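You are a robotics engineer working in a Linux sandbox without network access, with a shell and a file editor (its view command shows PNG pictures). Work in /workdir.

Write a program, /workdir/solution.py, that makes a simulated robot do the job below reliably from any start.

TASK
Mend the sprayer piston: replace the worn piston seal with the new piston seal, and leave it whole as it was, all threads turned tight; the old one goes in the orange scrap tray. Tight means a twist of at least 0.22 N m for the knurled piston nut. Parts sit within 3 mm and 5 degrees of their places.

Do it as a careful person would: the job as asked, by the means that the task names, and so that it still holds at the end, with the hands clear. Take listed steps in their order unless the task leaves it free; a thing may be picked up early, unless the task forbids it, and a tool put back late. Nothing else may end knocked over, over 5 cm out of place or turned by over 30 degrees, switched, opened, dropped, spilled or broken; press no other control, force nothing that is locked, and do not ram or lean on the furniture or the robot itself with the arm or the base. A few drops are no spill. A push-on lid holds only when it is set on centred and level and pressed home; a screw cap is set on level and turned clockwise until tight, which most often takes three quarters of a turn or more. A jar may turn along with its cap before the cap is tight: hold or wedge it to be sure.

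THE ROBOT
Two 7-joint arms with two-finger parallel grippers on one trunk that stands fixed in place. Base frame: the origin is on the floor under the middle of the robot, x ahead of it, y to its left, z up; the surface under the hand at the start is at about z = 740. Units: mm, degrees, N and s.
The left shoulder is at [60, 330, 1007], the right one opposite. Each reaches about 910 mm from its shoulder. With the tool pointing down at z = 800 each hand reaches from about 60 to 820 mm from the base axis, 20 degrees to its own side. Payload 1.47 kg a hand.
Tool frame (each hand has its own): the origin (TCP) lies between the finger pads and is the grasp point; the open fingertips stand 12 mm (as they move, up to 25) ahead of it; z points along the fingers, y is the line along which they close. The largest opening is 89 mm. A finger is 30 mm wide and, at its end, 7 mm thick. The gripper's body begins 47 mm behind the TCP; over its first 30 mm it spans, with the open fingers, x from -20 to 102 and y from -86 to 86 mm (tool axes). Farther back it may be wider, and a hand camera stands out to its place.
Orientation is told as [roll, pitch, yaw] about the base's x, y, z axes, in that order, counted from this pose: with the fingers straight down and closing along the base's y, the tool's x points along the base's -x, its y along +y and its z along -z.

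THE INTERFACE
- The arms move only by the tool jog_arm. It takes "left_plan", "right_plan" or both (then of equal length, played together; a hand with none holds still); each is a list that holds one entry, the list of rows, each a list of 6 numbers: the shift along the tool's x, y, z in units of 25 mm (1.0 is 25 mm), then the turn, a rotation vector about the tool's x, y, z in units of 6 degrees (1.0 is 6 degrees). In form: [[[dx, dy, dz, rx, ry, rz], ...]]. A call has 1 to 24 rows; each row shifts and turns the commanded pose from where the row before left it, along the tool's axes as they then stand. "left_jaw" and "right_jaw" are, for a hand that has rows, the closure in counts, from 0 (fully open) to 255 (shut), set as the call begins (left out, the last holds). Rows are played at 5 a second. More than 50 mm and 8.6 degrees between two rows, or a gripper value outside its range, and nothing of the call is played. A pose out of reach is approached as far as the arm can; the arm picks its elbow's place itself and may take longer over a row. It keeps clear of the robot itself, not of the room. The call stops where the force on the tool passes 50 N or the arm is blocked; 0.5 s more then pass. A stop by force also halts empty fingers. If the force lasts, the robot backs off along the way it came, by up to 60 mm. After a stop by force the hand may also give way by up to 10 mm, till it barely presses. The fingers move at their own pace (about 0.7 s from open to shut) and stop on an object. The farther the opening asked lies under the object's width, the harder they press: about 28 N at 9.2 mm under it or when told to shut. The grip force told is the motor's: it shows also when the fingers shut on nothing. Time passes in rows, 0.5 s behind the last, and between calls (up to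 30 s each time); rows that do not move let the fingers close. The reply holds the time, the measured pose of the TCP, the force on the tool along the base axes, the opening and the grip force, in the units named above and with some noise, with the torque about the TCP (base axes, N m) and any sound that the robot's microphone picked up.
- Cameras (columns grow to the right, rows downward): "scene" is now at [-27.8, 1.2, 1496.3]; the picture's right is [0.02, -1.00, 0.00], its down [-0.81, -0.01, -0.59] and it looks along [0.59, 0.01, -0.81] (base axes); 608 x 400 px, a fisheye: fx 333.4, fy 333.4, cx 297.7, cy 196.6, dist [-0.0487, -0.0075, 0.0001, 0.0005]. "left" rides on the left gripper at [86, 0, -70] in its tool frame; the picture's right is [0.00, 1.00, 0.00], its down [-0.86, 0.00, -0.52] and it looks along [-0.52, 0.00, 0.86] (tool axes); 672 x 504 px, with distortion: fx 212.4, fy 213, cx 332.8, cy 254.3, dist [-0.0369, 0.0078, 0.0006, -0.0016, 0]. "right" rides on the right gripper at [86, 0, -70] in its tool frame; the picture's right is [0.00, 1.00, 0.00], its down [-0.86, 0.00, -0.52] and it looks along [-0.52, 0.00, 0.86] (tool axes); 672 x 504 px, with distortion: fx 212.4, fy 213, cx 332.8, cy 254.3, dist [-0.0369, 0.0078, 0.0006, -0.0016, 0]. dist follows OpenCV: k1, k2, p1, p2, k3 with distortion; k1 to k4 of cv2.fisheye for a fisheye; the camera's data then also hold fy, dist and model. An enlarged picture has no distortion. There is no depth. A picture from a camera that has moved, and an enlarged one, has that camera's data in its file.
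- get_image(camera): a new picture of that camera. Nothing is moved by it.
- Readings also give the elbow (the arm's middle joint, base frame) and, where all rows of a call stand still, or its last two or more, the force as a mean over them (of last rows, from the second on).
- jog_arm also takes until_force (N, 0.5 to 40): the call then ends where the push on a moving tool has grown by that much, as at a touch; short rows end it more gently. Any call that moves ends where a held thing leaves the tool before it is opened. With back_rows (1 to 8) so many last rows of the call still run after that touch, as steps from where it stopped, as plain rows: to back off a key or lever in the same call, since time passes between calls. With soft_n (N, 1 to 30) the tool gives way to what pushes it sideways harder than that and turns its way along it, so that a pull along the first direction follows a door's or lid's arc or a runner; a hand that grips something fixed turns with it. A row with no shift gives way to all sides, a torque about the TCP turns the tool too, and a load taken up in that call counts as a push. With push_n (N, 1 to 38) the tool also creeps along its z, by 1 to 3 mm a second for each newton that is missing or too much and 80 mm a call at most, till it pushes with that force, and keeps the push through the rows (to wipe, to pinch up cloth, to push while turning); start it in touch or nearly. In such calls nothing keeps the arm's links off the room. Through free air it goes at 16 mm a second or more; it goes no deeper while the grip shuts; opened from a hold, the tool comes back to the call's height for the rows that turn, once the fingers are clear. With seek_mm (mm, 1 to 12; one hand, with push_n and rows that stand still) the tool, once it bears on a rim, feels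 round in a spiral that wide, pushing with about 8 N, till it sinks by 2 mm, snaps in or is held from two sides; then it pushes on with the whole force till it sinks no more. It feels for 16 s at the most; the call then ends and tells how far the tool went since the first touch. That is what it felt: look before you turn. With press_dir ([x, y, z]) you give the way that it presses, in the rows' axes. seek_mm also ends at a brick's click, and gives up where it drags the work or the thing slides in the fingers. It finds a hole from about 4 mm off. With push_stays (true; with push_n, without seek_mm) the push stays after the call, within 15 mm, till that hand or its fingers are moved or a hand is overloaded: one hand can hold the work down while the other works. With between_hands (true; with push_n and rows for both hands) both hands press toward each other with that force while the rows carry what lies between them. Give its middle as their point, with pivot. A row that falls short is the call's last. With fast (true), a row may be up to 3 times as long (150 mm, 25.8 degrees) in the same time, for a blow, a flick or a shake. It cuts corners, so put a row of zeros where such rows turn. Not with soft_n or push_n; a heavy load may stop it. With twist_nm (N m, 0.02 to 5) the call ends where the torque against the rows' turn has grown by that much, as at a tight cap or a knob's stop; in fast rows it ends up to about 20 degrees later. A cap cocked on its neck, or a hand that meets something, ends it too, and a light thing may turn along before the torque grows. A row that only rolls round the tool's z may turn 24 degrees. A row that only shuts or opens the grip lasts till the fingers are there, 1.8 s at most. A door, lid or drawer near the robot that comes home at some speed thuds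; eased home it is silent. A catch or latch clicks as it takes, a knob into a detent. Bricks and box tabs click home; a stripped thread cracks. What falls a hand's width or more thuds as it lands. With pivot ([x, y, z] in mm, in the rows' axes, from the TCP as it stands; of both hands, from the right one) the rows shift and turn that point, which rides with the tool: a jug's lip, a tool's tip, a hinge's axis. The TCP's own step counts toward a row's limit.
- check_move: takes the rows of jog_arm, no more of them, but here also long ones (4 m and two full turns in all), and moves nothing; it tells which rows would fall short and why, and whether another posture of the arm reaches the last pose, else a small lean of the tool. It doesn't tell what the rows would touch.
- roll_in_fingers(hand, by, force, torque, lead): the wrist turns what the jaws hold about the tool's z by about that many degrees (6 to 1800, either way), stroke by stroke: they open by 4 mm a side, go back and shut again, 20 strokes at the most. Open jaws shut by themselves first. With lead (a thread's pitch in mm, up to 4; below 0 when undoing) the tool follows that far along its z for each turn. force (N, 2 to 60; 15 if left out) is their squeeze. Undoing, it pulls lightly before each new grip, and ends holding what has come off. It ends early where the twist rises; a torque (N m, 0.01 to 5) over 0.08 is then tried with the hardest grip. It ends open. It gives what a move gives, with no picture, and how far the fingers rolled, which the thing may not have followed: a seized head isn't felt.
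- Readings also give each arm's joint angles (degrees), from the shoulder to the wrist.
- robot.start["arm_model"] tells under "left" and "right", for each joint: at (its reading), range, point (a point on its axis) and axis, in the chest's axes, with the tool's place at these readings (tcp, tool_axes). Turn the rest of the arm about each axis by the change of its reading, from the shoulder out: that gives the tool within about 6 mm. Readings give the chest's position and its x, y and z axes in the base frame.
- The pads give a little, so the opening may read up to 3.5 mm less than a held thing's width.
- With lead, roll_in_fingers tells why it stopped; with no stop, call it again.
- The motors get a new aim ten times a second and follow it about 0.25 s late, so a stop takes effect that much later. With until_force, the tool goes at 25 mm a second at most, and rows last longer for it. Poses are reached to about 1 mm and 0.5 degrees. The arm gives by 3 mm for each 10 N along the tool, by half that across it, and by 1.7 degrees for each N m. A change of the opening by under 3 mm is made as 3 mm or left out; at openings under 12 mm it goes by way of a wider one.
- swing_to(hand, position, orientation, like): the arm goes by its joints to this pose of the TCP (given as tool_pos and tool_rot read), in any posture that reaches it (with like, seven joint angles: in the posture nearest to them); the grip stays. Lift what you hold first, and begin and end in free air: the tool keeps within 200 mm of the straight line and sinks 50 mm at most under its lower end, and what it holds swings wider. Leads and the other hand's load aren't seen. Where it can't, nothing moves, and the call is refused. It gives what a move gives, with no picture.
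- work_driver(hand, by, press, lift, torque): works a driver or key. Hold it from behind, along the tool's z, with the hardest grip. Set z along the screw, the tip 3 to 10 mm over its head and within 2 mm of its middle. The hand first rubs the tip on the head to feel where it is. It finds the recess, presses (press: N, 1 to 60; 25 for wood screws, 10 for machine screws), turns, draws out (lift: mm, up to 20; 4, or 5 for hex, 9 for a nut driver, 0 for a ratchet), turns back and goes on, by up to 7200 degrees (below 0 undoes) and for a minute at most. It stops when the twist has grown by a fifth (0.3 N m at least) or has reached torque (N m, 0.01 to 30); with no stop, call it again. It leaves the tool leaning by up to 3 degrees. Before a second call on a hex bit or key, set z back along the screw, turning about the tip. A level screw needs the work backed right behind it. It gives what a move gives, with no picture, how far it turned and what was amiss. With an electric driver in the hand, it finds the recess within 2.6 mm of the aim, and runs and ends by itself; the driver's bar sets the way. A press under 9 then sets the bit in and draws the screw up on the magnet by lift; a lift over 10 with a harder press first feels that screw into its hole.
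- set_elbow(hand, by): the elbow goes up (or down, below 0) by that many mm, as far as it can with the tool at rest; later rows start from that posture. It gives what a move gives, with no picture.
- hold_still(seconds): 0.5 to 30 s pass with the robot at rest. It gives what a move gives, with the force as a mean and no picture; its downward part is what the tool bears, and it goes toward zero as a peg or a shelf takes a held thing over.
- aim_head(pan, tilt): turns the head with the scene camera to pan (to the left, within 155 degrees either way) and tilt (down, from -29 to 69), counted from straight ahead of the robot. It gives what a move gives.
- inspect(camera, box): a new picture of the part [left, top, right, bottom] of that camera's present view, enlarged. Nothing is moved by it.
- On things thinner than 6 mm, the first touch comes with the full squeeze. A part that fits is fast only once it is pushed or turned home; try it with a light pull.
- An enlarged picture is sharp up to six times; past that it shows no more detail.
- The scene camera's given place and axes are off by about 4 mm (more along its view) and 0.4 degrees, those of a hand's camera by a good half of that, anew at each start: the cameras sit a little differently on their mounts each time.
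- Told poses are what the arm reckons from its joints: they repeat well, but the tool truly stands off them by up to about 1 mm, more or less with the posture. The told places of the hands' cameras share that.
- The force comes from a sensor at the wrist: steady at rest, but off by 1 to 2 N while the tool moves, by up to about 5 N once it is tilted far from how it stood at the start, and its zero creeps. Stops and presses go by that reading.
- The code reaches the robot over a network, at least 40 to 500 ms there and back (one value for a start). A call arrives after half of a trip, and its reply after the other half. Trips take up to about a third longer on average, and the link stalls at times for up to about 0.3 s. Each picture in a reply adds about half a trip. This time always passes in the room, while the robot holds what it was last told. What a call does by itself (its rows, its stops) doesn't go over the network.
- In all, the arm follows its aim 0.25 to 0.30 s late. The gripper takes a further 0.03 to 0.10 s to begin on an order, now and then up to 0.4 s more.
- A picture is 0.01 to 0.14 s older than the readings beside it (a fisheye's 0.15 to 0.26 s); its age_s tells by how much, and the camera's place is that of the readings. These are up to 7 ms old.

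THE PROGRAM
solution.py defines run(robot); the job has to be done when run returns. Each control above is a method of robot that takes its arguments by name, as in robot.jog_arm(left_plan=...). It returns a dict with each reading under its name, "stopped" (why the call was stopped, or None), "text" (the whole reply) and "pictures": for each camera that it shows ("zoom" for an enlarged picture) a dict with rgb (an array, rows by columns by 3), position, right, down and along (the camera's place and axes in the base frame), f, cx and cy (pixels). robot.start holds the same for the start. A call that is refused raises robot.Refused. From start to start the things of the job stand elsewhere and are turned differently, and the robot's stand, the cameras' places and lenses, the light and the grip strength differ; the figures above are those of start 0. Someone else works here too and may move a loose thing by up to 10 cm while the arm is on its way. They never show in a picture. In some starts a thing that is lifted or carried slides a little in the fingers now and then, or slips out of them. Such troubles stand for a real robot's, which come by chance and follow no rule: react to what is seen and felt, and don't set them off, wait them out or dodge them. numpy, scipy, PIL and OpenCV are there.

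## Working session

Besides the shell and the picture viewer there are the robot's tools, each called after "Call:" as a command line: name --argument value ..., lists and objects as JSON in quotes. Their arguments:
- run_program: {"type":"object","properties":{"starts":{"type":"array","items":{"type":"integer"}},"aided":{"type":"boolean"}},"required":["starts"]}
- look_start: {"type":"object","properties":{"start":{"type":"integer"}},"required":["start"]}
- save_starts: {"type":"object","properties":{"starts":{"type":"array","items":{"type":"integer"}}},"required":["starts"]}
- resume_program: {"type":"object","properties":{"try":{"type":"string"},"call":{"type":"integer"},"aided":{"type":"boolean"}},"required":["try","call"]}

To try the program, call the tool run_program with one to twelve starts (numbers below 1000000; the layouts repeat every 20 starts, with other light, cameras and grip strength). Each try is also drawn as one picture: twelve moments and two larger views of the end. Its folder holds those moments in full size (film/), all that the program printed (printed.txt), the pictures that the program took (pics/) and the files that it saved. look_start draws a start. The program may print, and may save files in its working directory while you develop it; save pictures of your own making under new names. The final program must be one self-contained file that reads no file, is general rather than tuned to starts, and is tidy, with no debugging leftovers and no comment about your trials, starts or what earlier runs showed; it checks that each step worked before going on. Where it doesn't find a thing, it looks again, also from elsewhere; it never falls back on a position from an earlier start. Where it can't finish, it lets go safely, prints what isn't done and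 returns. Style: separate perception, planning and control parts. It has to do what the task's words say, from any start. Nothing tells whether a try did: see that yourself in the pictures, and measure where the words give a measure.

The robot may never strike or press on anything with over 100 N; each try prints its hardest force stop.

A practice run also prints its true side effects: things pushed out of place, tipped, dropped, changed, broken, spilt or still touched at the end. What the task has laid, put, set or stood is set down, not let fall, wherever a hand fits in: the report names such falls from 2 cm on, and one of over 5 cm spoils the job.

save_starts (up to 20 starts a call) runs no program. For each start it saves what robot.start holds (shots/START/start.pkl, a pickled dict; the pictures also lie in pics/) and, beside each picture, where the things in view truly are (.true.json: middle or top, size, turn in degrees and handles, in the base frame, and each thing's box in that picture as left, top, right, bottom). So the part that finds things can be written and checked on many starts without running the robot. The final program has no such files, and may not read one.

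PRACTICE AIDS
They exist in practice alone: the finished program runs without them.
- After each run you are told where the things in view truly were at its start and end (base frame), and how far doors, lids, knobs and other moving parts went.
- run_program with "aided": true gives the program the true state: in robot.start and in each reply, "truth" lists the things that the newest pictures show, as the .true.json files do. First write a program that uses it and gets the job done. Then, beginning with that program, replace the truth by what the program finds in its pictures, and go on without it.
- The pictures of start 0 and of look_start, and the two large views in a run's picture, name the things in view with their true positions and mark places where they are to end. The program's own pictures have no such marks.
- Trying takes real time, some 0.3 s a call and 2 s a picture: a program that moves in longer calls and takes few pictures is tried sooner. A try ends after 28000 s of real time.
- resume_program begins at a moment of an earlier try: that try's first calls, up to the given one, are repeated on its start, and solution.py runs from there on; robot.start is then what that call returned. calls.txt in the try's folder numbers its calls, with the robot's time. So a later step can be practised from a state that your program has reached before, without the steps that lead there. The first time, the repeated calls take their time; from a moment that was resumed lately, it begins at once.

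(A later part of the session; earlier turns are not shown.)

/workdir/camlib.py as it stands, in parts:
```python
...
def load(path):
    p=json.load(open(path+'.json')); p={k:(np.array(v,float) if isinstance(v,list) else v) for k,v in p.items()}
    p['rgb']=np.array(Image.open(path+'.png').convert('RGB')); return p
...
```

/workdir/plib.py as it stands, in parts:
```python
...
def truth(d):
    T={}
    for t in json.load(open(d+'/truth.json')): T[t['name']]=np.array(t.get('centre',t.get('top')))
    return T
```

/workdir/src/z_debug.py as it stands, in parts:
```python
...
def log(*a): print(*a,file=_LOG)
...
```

```bash
cd /workdir && cat > show.py <<'E'
import sys,re
d,a,b=sys.argv[1],int(sys.argv[2]),int(sys.argv[3]); on=False
for l in open('runs/%s/log.txt'%d):
    m=re.match(r'(\d+) ',l)
    if m: on=a<=int(m[1])<=b
    if on and ('TRUE' not in l or len(sys.argv)>4):
        l=l.replace('; the commanded pose is now the measured one','').replace('(left hand): ','').replace('the force on the tool changed by as much as was asked','FORCE').replace('stopped in ','').replace(', ',' ').replace('the left tool went since the first touch','went')
        print(l.rstrip()[:230])
E
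python3 show.py 013_start47 180 205; echo; python3 show.py 013_start62 141 160; echo; python3 show.py 013_start63 172 190
```

```text
180 410.0 take/pick/feel l [439.0 150.2 766.3] [0.0 0.1 45.2] F [-0.3 -0.2 0.1] Tz 0.01 w 62.7 0.1 j 26 -110 until=5.0
181 411.9 take/pick/grip l [439.1 150.1 766.6] [0.0 0.0 45.2] F [-0.3 -0.1 0.7] Tz 0.02 w 44.0 28.1 j 26 -110
182 414.6 travel/move l [539.8 -30.5 929.4] [-0.1 0.2 33.3] F [-0.4 0.2 -0.1] Tz 0.01 w 44.0 27.5 j 35 -109
183 None inspect left fit/look_at_load
   >> look_at_load ('leather' [-2.25 -0.14 25.87] '[540.9 -29.9 903.1] e0.85 c0.00 tilt1.1' [[-2.2 -0.8 2.3]])
184 416.3 slide_on/move l [538.6 -31.7 912.1] [-0.1 0.2 33.3] F [-0.3 -0.3 0.0] Tz 0.02 w 44.0 28.2 j 35 -109
185 418.2 slide_on/feel l [538.1 -31.6 888.8] [0.0 0.2 33.3] F [-0.4 -0.1 0.0] Tz 0.02 w 44.0 28.0 j 35 -109 until=6
186 419.9 slide_on/feel l [537.9 -31.2 881.6] [-0.3 -0.2 33.3] F [-0.3 -0.1 -0.2] Tz 0.02 w 44.0 27.6 j 35 -108 until=8 row 6 FORCE; the commanded pose now li
187 439.0 fit/slide_on l [537.7 -32.1 851.2] [0.6 -0.7 35.3] F [6.7 4.0 5.1] Tz 0.02 w 43.5 27.5 j 34 -105 push=10 seek=4  went: [-0.2 -0.4 -2.3]
188 440.9 slide_on/release l [537.7 -32.0 851.3] [0.7 -0.7 35.3] F [-0.3 0.0 0.0] Tz 0.01 w 60.8 0.1 j 34 -105
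189 443.5 pick/travel/move l [373.4 90.1 927.4] [0.3 0.7 32.7] F [-0.2 -0.4 -0.1] Tz 0.01 w 60.8 0.0 j 30 -112
190 444.6 pick/travel/move l [377.9 92.6 929.6] [0.0 0.3 33.2] F [-0.4 -0.1 -0.2] Tz 0.01 w 60.8 0.0 j 30 -112 until=15
191 445.7 take/pick/move l [376.6 92.5 854.7] [0.1 0.4 33.2] F [-0.1 0.1 -0.2] Tz 0.01 w 60.8 0.0 j 30 -111
192 None get_image left take/pick/look
   >> find ['blue pa' '[377.   89.8 740.1] e0.90 c1.00 tilt0.0']
193 447.0 take/pick/move l [376.6 89.9 854.8] [0.0 0.3 33.1] F [-0.4 0.1 -0.2] Tz 0.01 w 60.8 0.1 j 30 -111
194 451.3 take/pick/feel l [376.5 89.6 766.9] [0.0 0.3 33.2] F [-0.3 0.0 -0.1] Tz 0.01 w 60.8 0.1 j 30 -108 until=5.0
195 452.9 take/pick/grip l [376.5 89.6 766.8] [0.0 0.3 33.2] F [-0.3 0.1 0.1] Tz 0.01 w 44.0 27.6 j 30 -108
196 455.6 travel/move l [540.2 -31.7 929.2] [0.0 0.0 33.1] F [-0.3 0.0 0.0] Tz 0.01 w 43.5 28.4 j 33 -108
197 None inspect left fit/look_at_load
   >> look_at_load ('blue pa' [-2.33 -0.16 26.3] '[541.4 -30.2 901.6] e0.87 c0.00 tilt0.0' [[-2.2 -0.8 2.3]])
198 457.2 slide_on/move l [537.4 -31.9 912.3] [0.0 0.0 33.1] F [-0.4 0.2 0.0] Tz 0.01 w 43.5 28.2 j 33 -108
199 459.1 slide_on/feel l [538.2 -32.0 889.5] [0.0 0.0 33.1] F [-0.4 0.0 0.0] Tz 0.01 w 43.5 27.7 j 33 -108 until=6
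200 460.2 slide_on/settle l [538.1 -31.7 890.8] [0.0 0.0 33.1] F [-0.1 0.0 -0.2] Tz 0.01 w 43.5 29.0 j 33 -108
201 461.8 slide_on/feel l [538.0 -31.1 881.7] [0.1 0.1 33.1] F [-0.5 0.2 -0.4] Tz 0.01 w 43.5 27.9 j 32 -108 until=8 row 5 FORCE; the commanded pose now li
202 475.1 fit/slide_on l [538.6 -31.1 863.2] [0.3 -0.5 34.0] F [-0.8 0.3 0.6] Tz 0.02 w 43.2 26.6 j 32 -106 push=10 seek=4 row 4 it sank and bears again or is held from two sides; the commanded pose is now th went: [0.3 0.3 -1.5] 
203 476.5 slide_on/release l [538.6 -31.1 863.2] [0.3 -0.5 34.0] F [-0.3 0.2 0.0] Tz 0.01 w 60.5 0.1 j 32 -106
204 478.6 pick/travel/move l [415.1 -82.0 929.3] [-0.1 -0.4 20.8] F [-0.1 0.4 -0.1] Tz 0.01 w 60.5 0.1 j 37 -107
205 479.9 take/pick/move l [415.1 -82.9 854.6] [-0.1 -0.2 20.8] F [-0.3 -0.1 0.0] Tz 0.01 w 60.5 0.0 j 37 -105

141 337.7 slide_on/move l [487.9 69.0 912.5] [-0.1 0.1 39.0] F [0.7 -0.2 0.1] Tz 0.0 w 42.9 25.3 j 39 -111
142 339.8 slide_on/feel l [487.6 69.0 890.1] [0.0 0.1 39.0] F [0.8 -0.3 0.0] Tz 0.0 w 42.9 24.9 j 43 -112 until=6
143 341.4 slide_on/settle l [487.6 68.9 890.4] [-0.1 0.1 39.0] F [0.8 -0.4 0.0] Tz 0.0 w 42.9 25.3 j 43 -112
144 342.9 slide_on/settle l [486.4 69.1 890.1] [0.3 -0.2 39.1] F [0.9 -0.5 0.2] Tz 0.01 w 42.9 25.0 j 43 -111
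145 344.4 slide_on/settle l [487.7 68.5 891.8] [-0.1 0.1 39.1] F [0.7 -0.2 -0.1] Tz 0.0 w 42.9 25.9 j 42 -112
146 346.2 slide_on/feel l [487.4 68.6 881.5] [-0.1 0.1 39.1] F [0.4 0.2 -0.1] Tz 0.0 w 42.9 24.6 j 42 -112 until=8 row 5 FORCE; the commanded pose now li
147 367.7 fit/slide_on l [486.6 68.7 841.5] [0.0 -1.3 40.3] F [-0.2 -0.5 8.3] Tz 0.03 w 42.5 24.8 j 41 -109 push=10 seek=4  went: [-0.7 -0.2 -1.1]
148 369.8 slide_on/release l [486.5 68.7 841.5] [0.0 -1.3 40.3] F [0.7 -0.3 0.2] Tz 0.0 w 59.7 0.1 j 41 -109
149 373.3 pick/travel/move l [317.3 -19.4 924.8] [0.0 0.0 16.1] F [0.6 -0.1 0.0] Tz 0.01 w 62.8 0.1 j 50 -110
150 375.2 pick/travel/move l [317.0 -21.9 930.1] [0.0 0.0 16.1] F [0.7 -0.1 0.2] Tz 0.0 w 62.8 0.0 j 50 -110 until=15
151 376.5 take/pick/move l [315.8 -22.7 854.8] [0.0 0.1 16.2] F [0.8 -0.4 0.4] Tz 0.0 w 62.8 0.1 j 49 -110
152 None get_image left take/pick/look
   >> find ['leather' '[314.5 -22.6 739.7] e0.86 c1.00 tilt0.0']
   >> find ['leather']
153 378.7 take/pick/move l [313.3 -22.3 854.5] [0.0 0.0 16.1] F [0.7 -0.3 0.0] Tz 0.0 w 62.8 0.0 j 49 -109
154 383.2 take/pick/feel l [313.4 -22.3 766.2] [0.0 0.1 16.1] F [0.7 -0.3 0.1] Tz 0.0 w 62.8 0.1 j 52 -109 until=5.0
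155 385.3 take/pick/grip l [313.4 -22.3 766.4] [0.0 0.1 16.1] F [0.7 -0.2 0.6] Tz 0.0 w 43.3 27.0 j 52 -109
156 388.2 travel/move l [488.8 71.0 929.2] [0.3 0.2 39.0] F [0.4 -0.3 0.3] Tz 0.0 w 43.3 26.9 j 37 -111
157 None inspect left fit/look_at_load
   >> look_at_load ('leather' [-4.25 0.1 26.8] '[491.6  73.3 902.1] e0.90 c0.00 tilt0.0' [[-5.0 -1.5 5.0]])
158 390.4 slide_on/move l [485.3 68.0 911.9] [0.2 0.1 38.9] F [0.6 -0.4 0.0] Tz -0.01 w 43.3 26.9 j 38 -110
159 392.6 slide_on/feel l [485.3 68.0 889.1] [0.3 0.2 38.9] F [0.8 -0.2 0.1] Tz 0.0 w 43.3 26.9 j 37 -110 until=6
160 394.0 slide_on/settle l [486.6 67.6 890.6] [0.0 -0.2 38.9] F [0.6 -0.3 0.0] Tz -0.01 w 43.3 26.5 j 37 -110

172 None inspect left fit/look_at_load
   >> look_at_load ('blue pa' [-1.44 -0.34 25.89] '[541.2 171.  903.7] e0.88 c0.00 tilt0.9' [[-1.7 2.5 -0.8]])
173 372.7 slide_on/move l [539.8 167.8 911.5] [0.1 0.2 51.6] F [-0.3 -0.3 0.6] Tz 0.01 w 43.3 26.7 j 43 -114
174 374.6 slide_on/feel l [539.9 167.7 889.1] [0.1 0.2 51.6] F [0.1 -0.4 0.6] Tz 0.01 w 42.9 24.8 j 43 -115 until=6
175 375.9 slide_on/settle l [538.7 168.9 890.3] [-0.3 -0.1 51.6] F [-0.2 -0.6 0.4] Tz 0.01 w 42.9 25.4 j 43 -115
176 377.2 slide_on/settle l [538.8 167.8 890.4] [0.1 0.2 51.6] F [-0.2 -0.4 0.6] Tz 0.01 w 42.9 25.2 j 43 -115
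177 379.0 slide_on/feel l [538.8 167.8 881.0] [0.1 -0.5 51.6] F [-0.1 -0.4 0.5] Tz 0.02 w 42.9 25.4 j 43 -114 until=8 row 6 FORCE; the commanded pose now li
178 397.7 fit/slide_on l [537.6 168.3 863.4] [-0.5 -1.1 50.0] F [15.2 -8.8 4.0] Tz -0.02 w 42.9 25.0 j 40 -115 push=10 seek=4  went: [-1.3 0.3 -0.5]
179 399.7 slide_on/release l [537.8 168.1 863.5] [-0.4 -1.1 49.9] F [-0.3 -0.6 0.8] Tz 0.01 w 60.1 0.0 j 40 -115
180 402.1 pick/travel/move l [494.2 306.5 923.9] [0.9 0.4 66.5] F [-0.2 -0.5 0.6] Tz 0.01 w 62.8 0.1 j 32 -109
181 403.4 pick/travel/move l [502.5 301.5 930.3] [0.1 -0.1 66.4] F [-0.5 -0.8 0.6] Tz 0.01 w 62.8 0.1 j 32 -108 until=15
182 404.5 take/pick/move l [502.8 302.6 855.6] [0.1 -0.1 66.4] F [-0.3 -0.2 0.6] Tz 0.0 w 62.8 0.1 j 31 -112
183 None get_image left take/pick/look
   >> find ['brass g' '[502.2 300.8 740. ] e0.84 c1.00 tilt0.0']
184 406.1 take/pick/move l [502.6 301.8 855.4] [0.0 -0.1 66.4] F [-0.2 -0.6 0.6] Tz 0.01 w 62.8 0.2 j 31 -112
185 410.4 take/pick/feel l [502.1 302.1 767.3] [0.0 -0.1 66.4] F [-0.1 -0.4 0.5] Tz 0.01 w 62.8 0.0 j 30 -121 until=5.0
186 412.3 take/pick/grip l [501.7 302.2 766.9] [0.0 -0.1 66.4] F [-0.5 -0.6 0.7] Tz 0.01 w 43.3 27.4 j 30 -121
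187 414.8 travel/move l [541.2 169.8 929.5] [0.2 -0.4 51.7] F [-0.1 -0.2 0.0] Tz 0.01 w 43.3 27.5 j 37 -112
188 None inspect left fit/look_at_load
   >> look_at_load ('brass g' [-1.11 -0.27 27.01] '[541.6 170.3 901.9] e0.89 c0.00 tilt0.4' [[-1.7 2.5 -0.8]])
189 416.8 slide_on/move l [540.2 169.5 911.9] [0.2 -0.4 51.7] F [-0.4 -0.4 -0.4] Tz 0.0 w 43.3 27.6 j 37 -112
190 418.7 slide_on/feel l [539.8 169.3 890.3] [0.2 -0.4 51.7] F [-0.3 -0.5 -0.4] Tz 0.01 w 43.3 27.1 j 41 -114 until=6
```

```bash
cd /workdir && python3 show.py 013_start47 33 46 t; echo; python3 show.py 013_start61 39 62 t
```

```text
33 103.6 take_off/unscrew/comes_along l [540.0 -30.0 902.3] [-0.2 -0.4 -81.8] F [-0.1 0.0 -1.6] Tz 0.0 w 35.5 28.4 j 62 124
   >> comes_along True
34 104.7 take/take_off/feel l [540.0 -29.8 910.5] [-0.2 -0.4 -81.8] F [-0.1 0.1 -1.6] Tz 0.0 w 35.5 27.5 j 62 124 until=25
35 106.0 take/take_off/move l [539.9 -30.0 929.9] [0.1 -0.1 -81.8] F [-0.1 0.0 0.1] Tz 0.0 w 24.3 0.0 j 62 125 row 1 the held thing left the tool
36 107.9 set_aside/find_dropped/release l [539.8 -30.0 929.8] [0.1 -0.1 -81.8] F [0.1 0.0 0.1] Tz 0.0 w 62.4 0.0 j 62 125
37 114.1 find_dropped/travel/move l [539.4 -30.0 928.7] [0.0 0.1 96.3] F [-0.1 0.1 0.4] Tz 0.0 w 62.4 0.1 j 39 -48
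38 116.4 find_dropped/travel/move l [540.2 -29.8 929.2] [-0.1 0.0 33.0] F [-0.1 -0.1 0.0] Tz 0.01 w 62.4 0.0 j 30 -108
39 None get_image left set_aside/find_dropped/look
      TRUE new p[412 7 747] t0 blue [540 -30 821] t0 leath[540 -30 832] t0 blue [540 -30 843] t0 brass[540 -30 855] t0 knurl[540 -30 885] t0 worn [540 -30 809] t0 orang[524 -185 752] t0
   >> find ['knurled' '[541.2 -31.5 873.1] e0.57 c1.00 tilt0.0']
40 118.3 unscrew/travel/move l [539.2 -29.2 928.8] [-0.1 -0.1 8.0] F [-0.1 -0.2 0.2] Tz 0.0 w 59.2 0.1 j 29 -132
41 121.1 take_off/unscrew/feel l [539.5 -30.0 886.9] [-0.1 0.0 8.1] F [-0.1 -0.1 0.2] Tz 0.01 w 59.2 0.0 j 29 -131 until=5.0
42 122.4 take_off/unscrew/settle l [540.6 -30.1 888.5] [-0.1 -0.1 8.1] F [-0.2 -0.1 0.0] Tz 0.01 w 59.2 0.0 j 29 -132
43 123.7 take_off/unscrew/settle l [539.4 -30.2 888.2] [-0.1 -0.1 8.1] F [-0.1 -0.1 0.0] Tz 0.01 w 59.2 0.1 j 29 -131
44 125.0 take_off/unscrew/settle l [540.7 -30.5 887.8] [0.5 0.4 8.1] F [0.0 0.0 -0.1] Tz 0.0 w 59.2 0.0 j 29 -131
45 129.1 take_off/unscrew/screw l [540.0 -30.8 888.6] [-0.1 0.2 -82.1] F [-1.4 0.2 0.1] Tz -0.15 w 36.5 28.1 j 64 122
46 132.8 take_off/unscrew/wind_back l [540.1 -30.5 889.0] [0.5 0.4 7.6] F [-0.3 -0.1 0.0] Tz 0.01 w 51.5 0.0 j 29 -132

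39 115.2 park/lay_down/move l [408.4 148.6 824.5] [0.3 -0.1 42.3] F [0.3 0.0 -1.7] Tz 0.0 w 35.6 27.9 j 52 -110
40 117.9 park/lay_down/feel l [408.2 148.6 789.3] [0.3 -0.1 42.3] F [-0.5 0.3 0.4] Tz 0.0 w 24.8 0.1 j 52 -113 until=5.0 row 9 the held thing left the tool
41 119.7 set_aside/find_dropped/release l [408.2 148.6 789.3] [0.3 -0.1 42.3] F [-0.2 -0.1 0.1] Tz 0.0 w 61.6 0.0 j 52 -113
42 121.9 search_views/travel/move l [408.0 148.4 930.2] [-0.3 -0.1 42.3] F [0.2 0.2 0.0] Tz 0.0 w 61.6 0.0 j 50 -105
43 None get_image left search/search_views/look
      TRUE new p[541 1 747] t0 blue [540 120 821] t0 leath[540 120 832] t0 blue [540 120 843] t0 brass[540 120 855] t0 knurl[409 150 754] t0 worn [540 120 809] t0 orang[616 -138 752] t0
   >> find ['knurled' '[410.3 150.1 740.3] e0.61 c1.00 tilt0.0']
   >> find ['knurled']
44 126.6 pick/travel/move l [410.0 149.4 930.1] [-0.2 -0.1 42.8] F [0.3 0.1 0.4] Tz 0.0 w 54.7 0.0 j 50 -105
45 127.8 take/pick/move l [410.9 150.1 855.9] [-0.1 0.0 42.8] F [0.2 -0.2 0.3] Tz 0.01 w 54.7 0.1 j 50 -108
46 None get_image left take/pick/look
      TRUE new p[541 1 747] t0 blue [540 120 821] t0 leath[540 120 832] t0 blue [540 120 843] t0 brass[540 120 855] t0 knurl[409 150 754] t0 worn [540 120 809] t0 orang[616 -138 752] t0
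   >> find ['knurled' '[410.2 149.9 740.3] e0.65 c1.00 tilt0.0']
47 129.7 take/pick/move l [410.5 149.1 855.7] [-0.2 -0.1 42.8] F [0.2 0.2 0.1] Tz 0.01 w 54.7 0.1 j 50 -108
48 134.2 take/pick/feel l [410.7 149.5 767.1] [-0.2 -0.1 42.7] F [-0.3 -0.2 0.3] Tz 0.0 w 54.7 0.0 j 48 -116 until=5.0
49 136.0 take/pick/grip l [410.7 149.5 767.3] [-0.2 -0.1 42.7] F [-0.2 0.4 0.3] Tz 0.0 w 35.6 28.1 j 48 -116
50 138.1 park/travel/move l [408.3 148.1 929.9] [-0.2 0.0 42.3] F [-0.3 0.2 -1.8] Tz 0.0 w 35.6 28.0 j 52 -105
51 None get_image left set_aside/park/look
      TRUE new p[541 1 747] t0 blue [540 120 821] t0 leath[540 120 832] t0 blue [540 120 843] t0 brass[540 120 855] t0 knurl[407 147 917] t0 worn [540 120 809] t0 orang[616 -138 752] t0
   >> is_bare True
52 140.0 park/lay_down/move l [408.2 148.5 825.5] [-0.2 -0.1 42.3] F [-0.2 0.1 -1.3] Tz 0.0 w 35.6 28.2 j 52 -110
53 142.8 park/lay_down/feel l [408.1 147.5 779.3] [-0.1 0.0 42.3] F [-0.2 0.1 -1.4] Tz 0.01 w 35.6 27.5 j 51 -114 until=5.0
54 145.2 park/lay_down/feel l [408.6 147.2 767.0] [-0.2 0.0 42.3] F [-0.4 0.1 0.0] Tz 0.0 w 35.6 27.8 j 50 -116 until=4 row 9 FORCE; the commanded pose now li
55 146.8 park/lay_down/release l [408.6 147.2 767.0] [-0.2 -0.1 42.3] F [-0.2 0.1 0.4] Tz 0.0 w 48.4 0.1 j 50 -116
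56 150.1 take_off/travel/move l [539.5 120.5 930.8] [0.4 0.0 46.3] F [0.0 0.0 -0.1] Tz -0.01 w 60.5 0.1 j 45 -114
57 153.1 take/take_off/feel l [539.8 120.9 877.1] [0.4 0.0 46.3] F [-0.1 -0.2 0.3] Tz 0.01 w 60.5 0.1 j 46 -116 until=5.0
58 155.3 take/take_off/settle l [540.9 119.6 875.1] [-0.3 0.0 46.3] F [-0.2 0.2 0.4] Tz 0.0 w 60.5 0.1 j 46 -117
59 156.7 take/take_off/settle l [539.9 120.7 876.4] [-0.4 0.0 46.3] F [-0.1 0.0 0.0] Tz 0.0 w 60.5 0.0 j 46 -117
60 158.0 take/take_off/settle l [540.3 120.2 876.5] [0.4 0.0 46.3] F [0.1 -0.2 0.1] Tz 0.0 w 60.5 0.0 j 46 -116
61 159.8 take/take_off/grip l [540.3 120.3 876.6] [0.3 0.0 46.3] F [0.0 0.3 0.2] Tz 0.0 w 42.8 26.8 j 46 -116
62 162.0 take/take_off/feel l [540.5 120.6 911.4] [0.4 0.0 46.3] F [-0.1 -0.3 -0.7] Tz -0.01 w 42.8 27.3 j 46 -115 until=25
```

```bash
cd /workdir && for s in 49 75 78; do grep -B4 -E ">> look_at_load \('[a-z ]*', \[[-0-9.]*, [-0-9.]*, (2[0-4]|3[01])" runs/013_start$s/log.txt | grep -E "travel/move|TRUE|>> look" | tail -n +4 | cut -c1-250 | sed 's/, / /g' | tail -9; echo; done; cat > t7.py <<'E'
from plib import *
import json
print([ (t['name'],t.get('size')) for t in json.load(open('runs/009_start20/truth.json'))][:12])
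E
python3 t7.py
```

```text
      TRUE new p[640 73 904] t0 blue [527 240 745] t0 leath[453 32 745] t0 blue [470 176 745] t0 brass[602 200 746] t0 knurl[509 99 754] t0 worn [502 -190 751] t0 orang[505 -188 752] t0
   >> look_at_load ('new pis' [-1.87 -0.04 31.48] '[640.3  72.8 898.7] e0.90 c0.00 tilt0.3' [[1.7 2.7 4.3]])
157 355.8 travel/move l [639.9 70.2 929.2] [0.0 -0.2 45.7] F [0.3 -0.5 -0.8] Tz 0.03 w 42.3 25.8 j 28 -112 
      TRUE new p[640 70 809] t0 blue [640 70 821] t0 leath[641 72 912] t0 blue [470 176 745] t0 brass[602 200 746] t0 knurl[509 99 754] t0 worn [502 -190 751] t0 orang[505 -188 752] t0
   >> look_at_load ('leather' [-2.03 -0.07 21.46] '[641.7  71.8 908.7] e0.78 c0.00 tilt0.0' [[1.7 2.7 4.3]])

171 368.6 travel/move l [588.7 121.2 929.6] [0.2 -0.3 48.4] F [-0.1 0.1 0.2] Tz -0.02 w 42.5 25.2 j 30 -112 
      TRUE new p[590 121 809] t0 blue [590 120 821] t0 leath[590 122 910] t0 blue [555 253 745] t0 brass[467 63 746] t0 knurl[457 149 754] t0 worn [541 -66 751] t0 orang[543 -65 752] t0
   >> look_at_load ('leather' [-2.21 0.28 24.32] '[590.1 123.9 905.2] e0.82 c0.00 tilt0.7' [[-4.5 -2.9 1.3]])
184 392.9 travel/move l [589.3 121.8 930.0] [0.3 0.1 48.3] F [0.0 0.0 -0.1] Tz -0.01 w 42.5 24.3 j 29 -112 
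      TRUE new p[590 121 809] t0 blue [590 120 821] t0 leath[590 120 832] t0 blue [591 123 914] t0 brass[467 63 746] t0 knurl[457 149 754] t0 worn [541 -66 751] t0 orang[543 -65 752] t0
   >> look_at_load ('blue pa' [-2.33 0.25 20.61] '[590.8 124.6 909.4] e0.90 c0.00 tilt0.5' [[-4.5 -2.9 1.3]])
198 418.4 travel/move l [589.7 121.1 930.1] [0.1 0.2 48.6] F [0.1 0.2 -0.1] Tz -0.02 w 42.5 25.5 j 29 -112 
      TRUE new p[590 121 809] t0 blue [590 120 821] t0 leath[590 120 832] t0 blue [591 122 912] t0 brass[467 63 746] t0 knurl[457 149 754] t0 worn [541 -66 751] t0 orang[543 -65 752] t0
   >> look_at_load ('blue pa' [-1.28 0.27 22.28] '[590.6 122.7 907.6] e0.88 c0.00 tilt0.3' [[-4.5 -2.9 1.3]])

   >> look_at_load ('worn pi' [1.35 -0.16 30.94] '[690.4  70.1 898.8] e0.68 c0.00 tilt0.6' [[-4.2 -0.8 3.2]])
212 459.3 travel/move l [691.5 70.2 929.4] [-0.2 0.1 47.5] F [-0.1 0.0 -0.5] Tz 0.01 w 42.4 25.7 j 17 -107 
      TRUE new p[690 70 809] t0 blue [690 70 821] t0 leath[690 70 832] t0 blue [690 70 843] t0 brass[692 71 905] t0 knurl[558 97 754] t0 worn [726 -147 751] t0 orang[736 -143 752] t0
   >> look_at_load ('brass g' [-1.88 -0.14 30.6] '[693.5  71.1 898.9] e0.93 c0.00 tilt0.9' [[-2.6 -0.7 2.4]])

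[('new piston seal', [44.0, 44.0, 14.0]), ('blue packing ring', [44.0, 44.0, 11.0]), ('leather packing ring', [44.0, 44.0, 11.0]), ('blue packing ring', [44.0, 44.0, 11.0]), ('brass gland', [44.0, 44.0, 12.0]), ('knurled piston nut', [37.0, 37.0, 28.0]), ('worn piston seal', [44.0, 44.0, 14.0]), ('scrap', [104.0, 84.0]), ('arm cover', [25.0, 27.0, 13.0]), ('door buffer', [14.0, 14.0, 18.0]), ('hinge damper', [25.0, 40.0, 24.0]), ('white sample box right front ear', None)]
```

View /workdir/runs/013_start75/film.png

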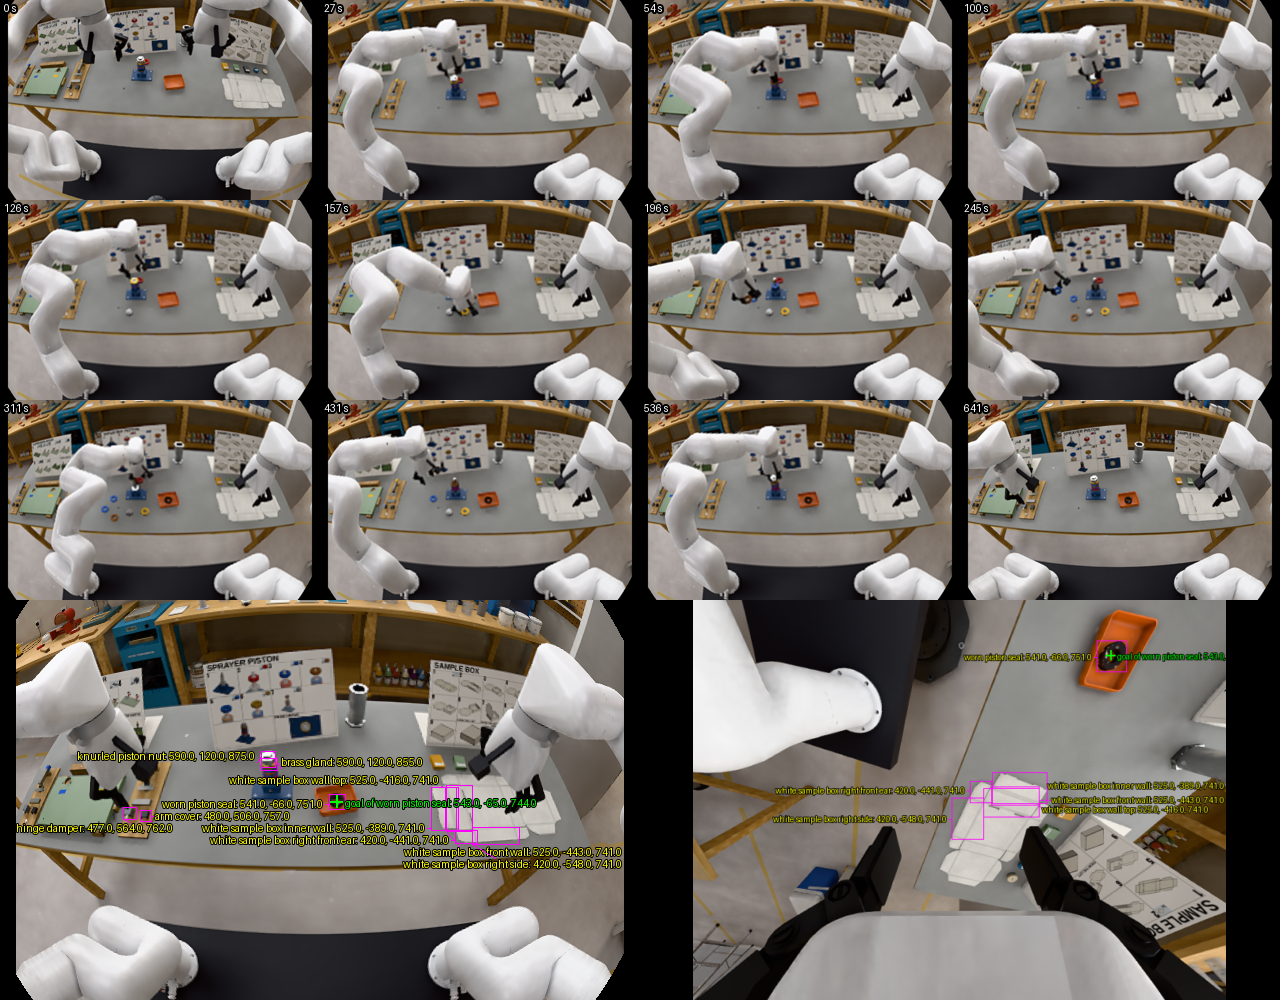

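```bash
cd /workdir && wc -l src/*.py && cat src/a_head.py src/b_perception.py
```

```text
   87 src/a_head.py
  288 src/b_perception.py
  121 src/c_planning.py
  204 src/d_control.py
  452 src/e_job.py
   46 src/z_debug.py
   32 src/z_exp.py
 1230 total
"""Replace the worn seal of the sprayer piston.

The nut is unscrewed, the rings are lifted off the rod one by one and parked on the table, the worn
seal goes into the scrap tray, and the piston is built up again on the new seal and tightened.

The file has four parts: perception (pictures to places), planning (reach, grasps, parking),
control (one arm's moves) and the job itself. Units are mm, degrees, N and N m, in the base frame.
"""
from dataclasses import dataclass

import cv2
import numpy as np
from scipy import ndimage
from scipy.optimize import least_squares
from scipy.spatial.transform import Rotation

UP = np.array([0.0, 0.0, 1.0])
TABLE_Z = 740.0


class Unfinished(Exception):
    """A step cannot be done; the text says why."""


def unit(vectors):
    return vectors / (np.linalg.norm(vectors, axis=-1, keepdims=True) + 1e-9)


def distance(a, b):
    """Distance between two points, seen from above."""
    return float(np.hypot(a[0] - b[0], a[1] - b[1]))


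def point(place, z):
    return np.array([place[0], place[1], z], float)


def grid(*axes):
    """All combinations of the given coordinates, along the last dimension."""
    return np.stack(np.meshgrid(*axes, indexing="ij"), axis=-1).astype(float)


def span(half, step):
    count = int(half / step + 1e-6)
    return np.arange(-count, count + 1) * step


# ---------------------------------------------------------------------------------------------
# The things of the job
# ---------------------------------------------------------------------------------------------

@dataclass(frozen=True)
class Shape:
    """A round part. Arcs are (radius, height, from, to), in degrees from the side facing the camera."""
    name: str
    height: float
    radius: float
    edges: tuple      # arcs along which a picture shows an edge
    patches: tuple    # (colour, arc): arcs that show that colour


def ring(name, height, colour):
    edges = ((22, height, -180, 180), (12, height, -180, 180), (22, 0, -65, 65), (10.5, 0, 140, 220))
    patches = ((colour, (17, height, -180, 180)), (colour, (22, height / 2, -50, 50)))
    return Shape(name, height, 22.0, edges, patches)


NEW_SEAL = ring("new piston seal", 14, "red")
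WORN_SEAL = ring("worn piston seal", 14, "dark")
BLUE_RING = ring("blue packing ring", 11, "blue")
LEATHER_RING = ring("leather packing ring", 11, "tan")
GLAND = ring("brass gland", 12, "brass")
NUT = Shape("knurled piston nut", 28, 18.2,
            edges=((10.6, 28, -180, 180), (19, 19.4, -125, 125), (13, 15.3, -70, 70), (20, 0, -65, 65)),
            patches=(("chrome", (6, 28, -180, 180)), ("chrome", (16, 20, -120, 120))))
PACKING = (BLUE_RING, LEATHER_RING, BLUE_RING, GLAND)     # above the seal, from the bottom up

# Heights on the piston, counted from the table.
PLATE_TOP, BLOCK_TOP, SEAL_SEAT, SHANK_TOP, NUT_SEAT, STUD_TOP, NUT_TOP = 8, 40, 62, 117, 121, 138, 149
PISTON = Shape("piston", NUT_TOP, 22.0,
               edges=((10.6, 149, -180, 180), (19, 140.4, -125, 125), (22, 121, -80, 80),
                      (22, 109, -70, 70), (22, 98, -70, 70), (22, 87, -70, 70), (22, 76, -70, 70)),
               patches=(("blue", (35, PLATE_TOP, -110, 110)), ("blue", (22, 81, -50, 50)),
                        ("blue", (22, 103, -50, 50)), ("brass", (22, 115, -50, 50))))
PITCH = 1.75
TRAY_HALF, TRAY_FLOOR, TRAY_RIM = (55.0, 45.0), 4.0, 25.0


# ---------------------------------------------------------------------------------------------
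# Perception
# ---------------------------------------------------------------------------------------------

# Ranges of hue, saturation and brightness, once the table's grey is scaled to (1, 1, 1).
COLOURS = {
    "red": ((-25, 11), (0.25, 1.0), (0.3, 9.0)),
    "orange": ((10, 30), (0.3, 1.0), (0.55, 9.0)),
    "tan": ((13, 35), (0.3, 1.0), (0.2, 9.0)),
    "brass": ((35, 65), (0.3, 1.0), (0.2, 9.0)),
    "blue": ((195, 245), (0.25, 1.0), (0.15, 9.0)),
    "dark": ((-25, 335), (0.0, 1.0), (0.0, 0.62)),
    "grey": ((-25, 335), (0.0, 0.4), (0.0, 9.0)),
    "brown": ((-25, 40), (0.0, 1.0), (0.0, 0.8)),
}
CELL = 2.5


class View:
    """A picture with its camera. For a hand's camera, `tool_axes` and `gap` tell what the hand hides."""

    def __init__(self, picture, tool_axes=None, gap=0.0, correction=0.0):
        self.picture = picture
        self.eye = np.asarray(picture["position"], float) + correction
        self.axes = np.array([picture["right"], picture["down"], picture["along"]], float)
        self.tool_axes, self.gap = tool_axes, gap
        rgb = np.asarray(picture["rgb"], np.float32)
        pixels = rgb[::4, ::4].reshape(-1, 3)
        brightest = pixels.max(axis=1)
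        greys = pixels[(np.ptp(pixels, axis=1) < 0.25 * brightest) & (brightest > 55)]
        self.rgb = rgb / (np.median(greys, axis=0) if len(greys) else np.float32(128))
        self.hsv = cv2.cvtColor(cv2.GaussianBlur(self.rgb, (0, 0), 0.7), cv2.COLOR_RGB2HSV)
        self.tone = np.sqrt(self.rgb + np.float32(0.02))
        self.cache = {}

    def project(self, points):
        local = (points - self.eye) @ self.axes.T
        depth = np.maximum(local[..., 2], 1.0)
        a, b = local[..., 0] / depth, local[..., 1] / depth
        r2, k = a * a + b * b, self.picture.get("dist")
        if self.picture.get("model") == "fisheye":
            r = np.sqrt(r2) + 1e-9
            t = np.arctan(r)
            gain = t * np.polyval([k[3], k[2], k[1], k[0], 1], t * t) / r
            a, b = a * gain, b * gain
        elif k is not None:
            gain = np.polyval([k[4], k[1], k[0], 1], np.minimum(r2, 5.0))
            a, b = (a * gain + 2 * k[2] * a * b + k[3] * (r2 + 2 * a * a),
                    b * gain + k[2] * (r2 + 2 * b * b) + 2 * k[3] * a * b)
        f = self.picture["f"]
        return np.stack([f * a + self.picture["cx"], self.picture.get("fy", f) * b + self.picture["cy"]], -1)

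    def pixels_per_mm(self, place):
        return self.picture["f"] / np.linalg.norm(place - self.eye)

    def sees(self, points):
        """Which points are in the picture and not behind the hand or, if it has no gap, its load."""
        size = np.array(self.rgb.shape[1::-1])
        pixels = self.project(points)
        seen = np.all((pixels > 1) & (pixels < size - 2), axis=-1) & ((points - self.eye) @ self.axes[2] > 20)
        if self.tool_axes is not None:
            ray = (points - self.eye) @ self.tool_axes
            forward, sideways = -ray[..., 0] / ray[..., 2], np.abs(ray[..., 1] / ray[..., 2])
            past_fingers = (sideways > 0.9 * forward) | (sideways < self.gap / 200)
            seen &= (forward < 0.72) | (past_fingers & (forward < 1.2))
            if not self.gap:
                seen &= (forward < 0.55) | (sideways > 0.3)
        return seen

    @staticmethod
    def read(image, pixels):
        """Bilinear samples of an image at any array of pixel positions."""
        flat = pixels.reshape(-1, 2).astype(np.float32)
        padded = np.pad(flat, ((0, 1024 - len(flat) % 1024), (0, 0))).reshape(-1, 1024, 2)
        values = cv2.remap(image, padded, None, cv2.INTER_LINEAR, borderMode=cv2.BORDER_REPLICATE)
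        return values.reshape(-1, *image.shape[2:])[:len(flat)].reshape(pixels.shape[:-1] + image.shape[2:])

    def shows(self, colour, points):
        """How far each point has the colour, from 0 to 1. Chrome mirrors whatever is around it."""
        if colour == "chrome":
            return np.maximum(self.shows("grey", points), self.shows("brown", points))
        if colour not in self.cache:
            hue, saturation, value = cv2.split(self.hsv)
            channels = ((hue + 25) % 360 - 25, saturation, value)
            inside = [(c >= low) & (c <= high) for c, (low, high) in zip(channels, COLOURS[colour])]
            self.cache[colour] = np.all(inside, axis=0).astype(np.float32)
        return self.read(self.cache[colour], self.project(points))

    def edge_strength(self, pixels, normals, blur):
        """How clearly an edge runs through each pixel across its normal, from 0 to 1."""
        blur = round(max(blur, 0.8), 1)
        if blur not in self.cache:
            dy, dx = np.gradient(cv2.GaussianBlur(self.tone, (0, 0), blur) * blur, axis=(0, 1))
            self.cache[blur] = np.dstack([(dx * dx).sum(2), (dx * dy).sum(2), (dy * dy).sum(2)])
        xx, xy, yy = np.moveaxis(self.read(self.cache[blur], pixels), -1, 0)
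        u, v = normals[..., 0], normals[..., 1]
        across = np.maximum(u * u * xx + 2 * u * v * xy + v * v * yy, 0)
        along = np.maximum(xx + yy - across, 0)
        return np.tanh(np.maximum(np.sqrt(across) - np.sqrt(along), 0) / 0.05)


@dataclass
class Sighting:
    """Where a part was seen: the middle of its underside, its axis, and how well it fits."""
    place: np.ndarray
    axis: np.ndarray
    edges: float
    colour: float

    @property
    def score(self):
        return self.edges * self.colour

    @property
    def tilt(self):
        return float(np.degrees(np.arccos(min(self.axis[2], 1.0))))


def trace(view, arcs, places, axes, step):
    """Points and tangents along arcs of a part, for any number of places and axes of it."""
    rows = [(radius, height, angle) for radius, height, start, end in arcs
            for angle in np.radians(np.arange(start + step / 2, end, step))]
    radius, height, angle = np.array(rows).T[..., None]
    to_eye = view.eye - places
    front = unit(to_eye - axes * np.sum(to_eye * axes, axis=-1, keepdims=True))
    side = np.cross(axes, front)
    places, axes, front, side = (v[..., None, :] for v in (places, axes, front, side))
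    points = places + height * axes + radius * (np.cos(angle) * front + np.sin(angle) * side)
    return points, np.cos(angle) * side - np.sin(angle) * front


def outline(view, shape, places, axes, step):
    """Pixels and normals of the edges that a part would show."""
    points, tangents = trace(view, shape.edges, places, axes, step)
    pixels = view.project(points)
    along = unit(view.project(points + 0.5 * tangents) - pixels)
    return pixels, along[..., ::-1] * [1, -1]


def edge_score(view, shape, places, axes, slack):
    """The share of a part's edges that the picture shows within about `slack` mm."""
    scale = view.pixels_per_mm(np.reshape(places, (-1, 3)).mean(axis=0))
    return view.edge_strength(*outline(view, shape, places, axes, 15), slack * scale).mean(axis=-1)


def colour_score(view, shape, places, axes):
    """The share of a part's patches that are in view and have their colours."""
    shares = []
    for colour, arc in shape.patches:
        points = trace(view, [arc], places, axes, 30)[0]
        shares.append((view.shows(colour, points) * view.sees(points)).mean(axis=-1))
    return np.mean(shares, axis=0)


def refine(view, shape, place, axis, play=(5.0, 5.0, 0.01, 0.01, 0.01)):
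    """Snap a part onto its edges. `play` is how far it may shift (x, y, z) and lean (about x, y)."""
    def pose(change):
        return place + change[:3], Rotation.from_rotvec([*change[3:], 0], degrees=True).apply(axis)

    def misfit(change):
        pixels = outline(view, shape, *pose(change), 6)[0]
        gaps = np.sum((pixels - found) * normals, axis=-1) / scale
        return np.concatenate([weights * gaps, 0.3 * change / play])

    scale, change = view.pixels_per_mm(place), np.zeros(5)
    smooth = cv2.GaussianBlur(view.tone, (0, 0), max(0.6, 0.2 * scale))
    for reach in (1.5, 1.0, 0.7):
        pixels, normals = outline(view, shape, *pose(change), 6)
        steps = np.linspace(-1, 1, 41) * max(reach * scale, 1.5)
        profiles = view.read(smooth, pixels[:, None] + steps[:, None] * normals[:, None])
        slope = np.linalg.norm(np.gradient(profiles, steps / scale, axis=1), axis=-1)
        crest = (slope / (slope.max(axis=1, keepdims=True) + 1e-9)) ** 6
        found = pixels + normals * ((crest * steps).sum(axis=1) / (crest.sum(axis=1) + 1e-9))[:, None]
        weights = np.tanh((slope.max(axis=1) - slope.min(axis=1)) / 0.08)
        change = least_squares(misfit, change, loss="cauchy", f_scale=0.25, max_nfev=15).x
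    place, axis = pose(change)
    return Sighting(place, axis, float(edge_score(view, shape, place, axis, 0.4)),
                    float(colour_score(view, shape, place, axis)))


def find(view, shape, centre, reach):
    """Clear sightings of a part standing level with a centre and within `reach` of it, the best first."""
    places = centre + grid(span(reach, CELL), span(reach, CELL), [0])[:, :, 0]
    scores = np.zeros(places.shape[:2])
    likely = view.sees(places + shape.height * UP)
    likely[likely] = colour_score(view, shape, places[likely], UP) > 0.5
    if not likely.any():
        return []
    scores[likely] = edge_score(view, shape, places[likely], UP, 1.2)
    peaks = (scores == ndimage.maximum_filter(scores, 11)) & (scores > 0.2)
    sightings = []
    for place in places[peaks][np.argsort(-scores[peaks])[:4]]:
        nearby = place + grid(span(2.5, 0.5), span(2.5, 0.5), [0]).reshape(-1, 3)
        sightings.append(refine(view, shape, nearby[edge_score(view, shape, nearby, UP, 0.5).argmax()], UP))
    clear = [sighting for sighting in sightings if sighting.edges > 0.45 and sighting.colour > 0.6]
    return sorted(clear, key=lambda sighting: -sighting.score)


def find_held(view, shape, tcp, tool_axes, depth):
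    """The sighting of a held part whose underside should lie `depth` ahead of the TCP."""
    offsets = grid(span(14.4, 1.2), span(4.8, 1.2), depth + span(10, 2), span(24, 8)).reshape(-1, 4)
    places = tcp + offsets[:, :3] @ tool_axes.T
    lean = np.radians(offsets[:, 3:])
    axes = np.sin(lean) * tool_axes[:, 0] - np.cos(lean) * tool_axes[:, 2]
    scores = edge_score(view, shape, places, axes, 0.7)
    scores -= 0.002 * np.abs(offsets[:, 3]) + 0.004 * np.abs(offsets[:, 2] - depth)
    sightings = [refine(view, shape, places[i], axes[i], play=(5, 5, 4, 4, 4)) for i in np.argsort(-scores)[:3]]
    return max(sightings, key=lambda sighting: sighting.edges)


@dataclass
class Tray:
    centre: np.ndarray
    yaw: float
    score: float

    def margin(self, places):
        """How far inside the rim the places lie; below zero outside."""
        offset = np.asarray(places)[..., :2] - self.centre
        c, s = np.cos(np.radians(self.yaw)), np.sin(np.radians(self.yaw))
        local = np.abs(offset @ np.array([[c, -s], [s, c]]))
        return np.min(TRAY_HALF - local, axis=-1)


def find_tray(view, centre, reach):
    """The tray, if its outline fits something orange within about `reach` of a place on the table."""
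    window, floor = grid(span(93, 3), span(93, 3)), centre[2]
    for half, yaw_step in ((reach + 90, 30), (105, 5)):
        cells = point(centre, floor + TRAY_RIM) + grid(span(half, 3), span(half, 3), [0])[:, :, 0]
        orange = ((2 * view.shows("orange", cells) - 1) * view.sees(cells)).astype(np.float32)
        foot_shift = (view.eye[:2] - centre[:2]) * TRAY_RIM / (view.eye[2] - floor)
        trays = []
        for yaw in range(0, 180, yaw_step):
            rim = Tray(np.zeros(2), yaw, 0)
            margin = np.maximum(rim.margin(window), rim.margin(window - foot_shift) - 3)
            inside, around = margin > 1, (margin < -1) & (margin > -13)
            scores = cv2.filter2D(orange, -1, 0.6 * inside / inside.sum() - 0.4 * around / around.sum(),
                                  borderType=cv2.BORDER_CONSTANT)
            trays.append(Tray(cells.reshape(-1, 3)[scores.argmax(), :2], yaw, float(scores.max())))
        best = max(trays, key=lambda tray: tray.score)
        centre = best.centre
    return best if best.score > 0.6 else None


def plain_cells(view, centre, reach):
    """Cells of the table around a centre, which of them are in view, and which are smooth and grey."""
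    cells = centre + grid(span(reach, CELL), span(reach, CELL), [0])[:, :, 0]
    tone = view.read(cv2.GaussianBlur(view.tone, (0, 0), 1.2 * view.pixels_per_mm(centre)), view.project(cells))
    kernel = np.ones((3, 3), np.uint8)
    rough = (cv2.dilate(tone, kernel) - cv2.erode(tone, kernel)).max(axis=-1)
    plain = (rough < 0.055) & (np.ptp(tone, axis=-1) < 0.1 * tone.max(axis=-1))
    return cells, view.sees(cells), plain


@dataclass
class Table:
    """Cells around the piston's foot, the bare room around each, and the height of what stands behind."""
    cells: np.ndarray
    room: np.ndarray
    backdrop: np.ndarray

    def is_open(self, place):
        """Whether a place is on the mapped table and in front of the backdrop."""
        index = np.round((place[:2] - self.cells[0, 0, :2]) / CELL).astype(int)
        return bool(np.all((index >= 0) & (index < self.room.shape)) and self.backdrop[tuple(index)] == 0)


def map_table(view, foot, tray):
    """Map the bare table. Anything broad behind the piston is taken to rise steeply from its edge."""
    cells, seen, plain = plain_cells(view, foot, 400)
    blots, count = ndimage.label(~plain)
    specks = ndimage.sum(~plain, blots, np.arange(count + 1)) * CELL ** 2 < 150
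    room = ndimage.distance_transform_edt(np.pad(seen & (plain | specks[blots]), 1))[1:-1, 1:-1] * CELL
    patches = ndimage.label(room > 22)[0]
    beside = patches[(np.linalg.norm(cells - foot, axis=-1) < 160) & (cells[..., 0] < foot[0])]
    room *= np.isin(patches, beside[beside > 0])
    depth = ndimage.distance_transform_edt((room == 0) & (tray.margin(cells) < -22)) * CELL
    core = (depth > 85) & (cells[..., 0] > foot[0] + 75)
    broad = ndimage.distance_transform_edt(~core) * CELL < 40
    return Table(cells, room, 1.8 * depth * broad)


def is_bare(view, place):
    """Whether nothing lies on the table at a place."""
    cells, seen, plain = plain_cells(view, place, 40)
    return np.mean(seen & ~plain) < 0.08
```

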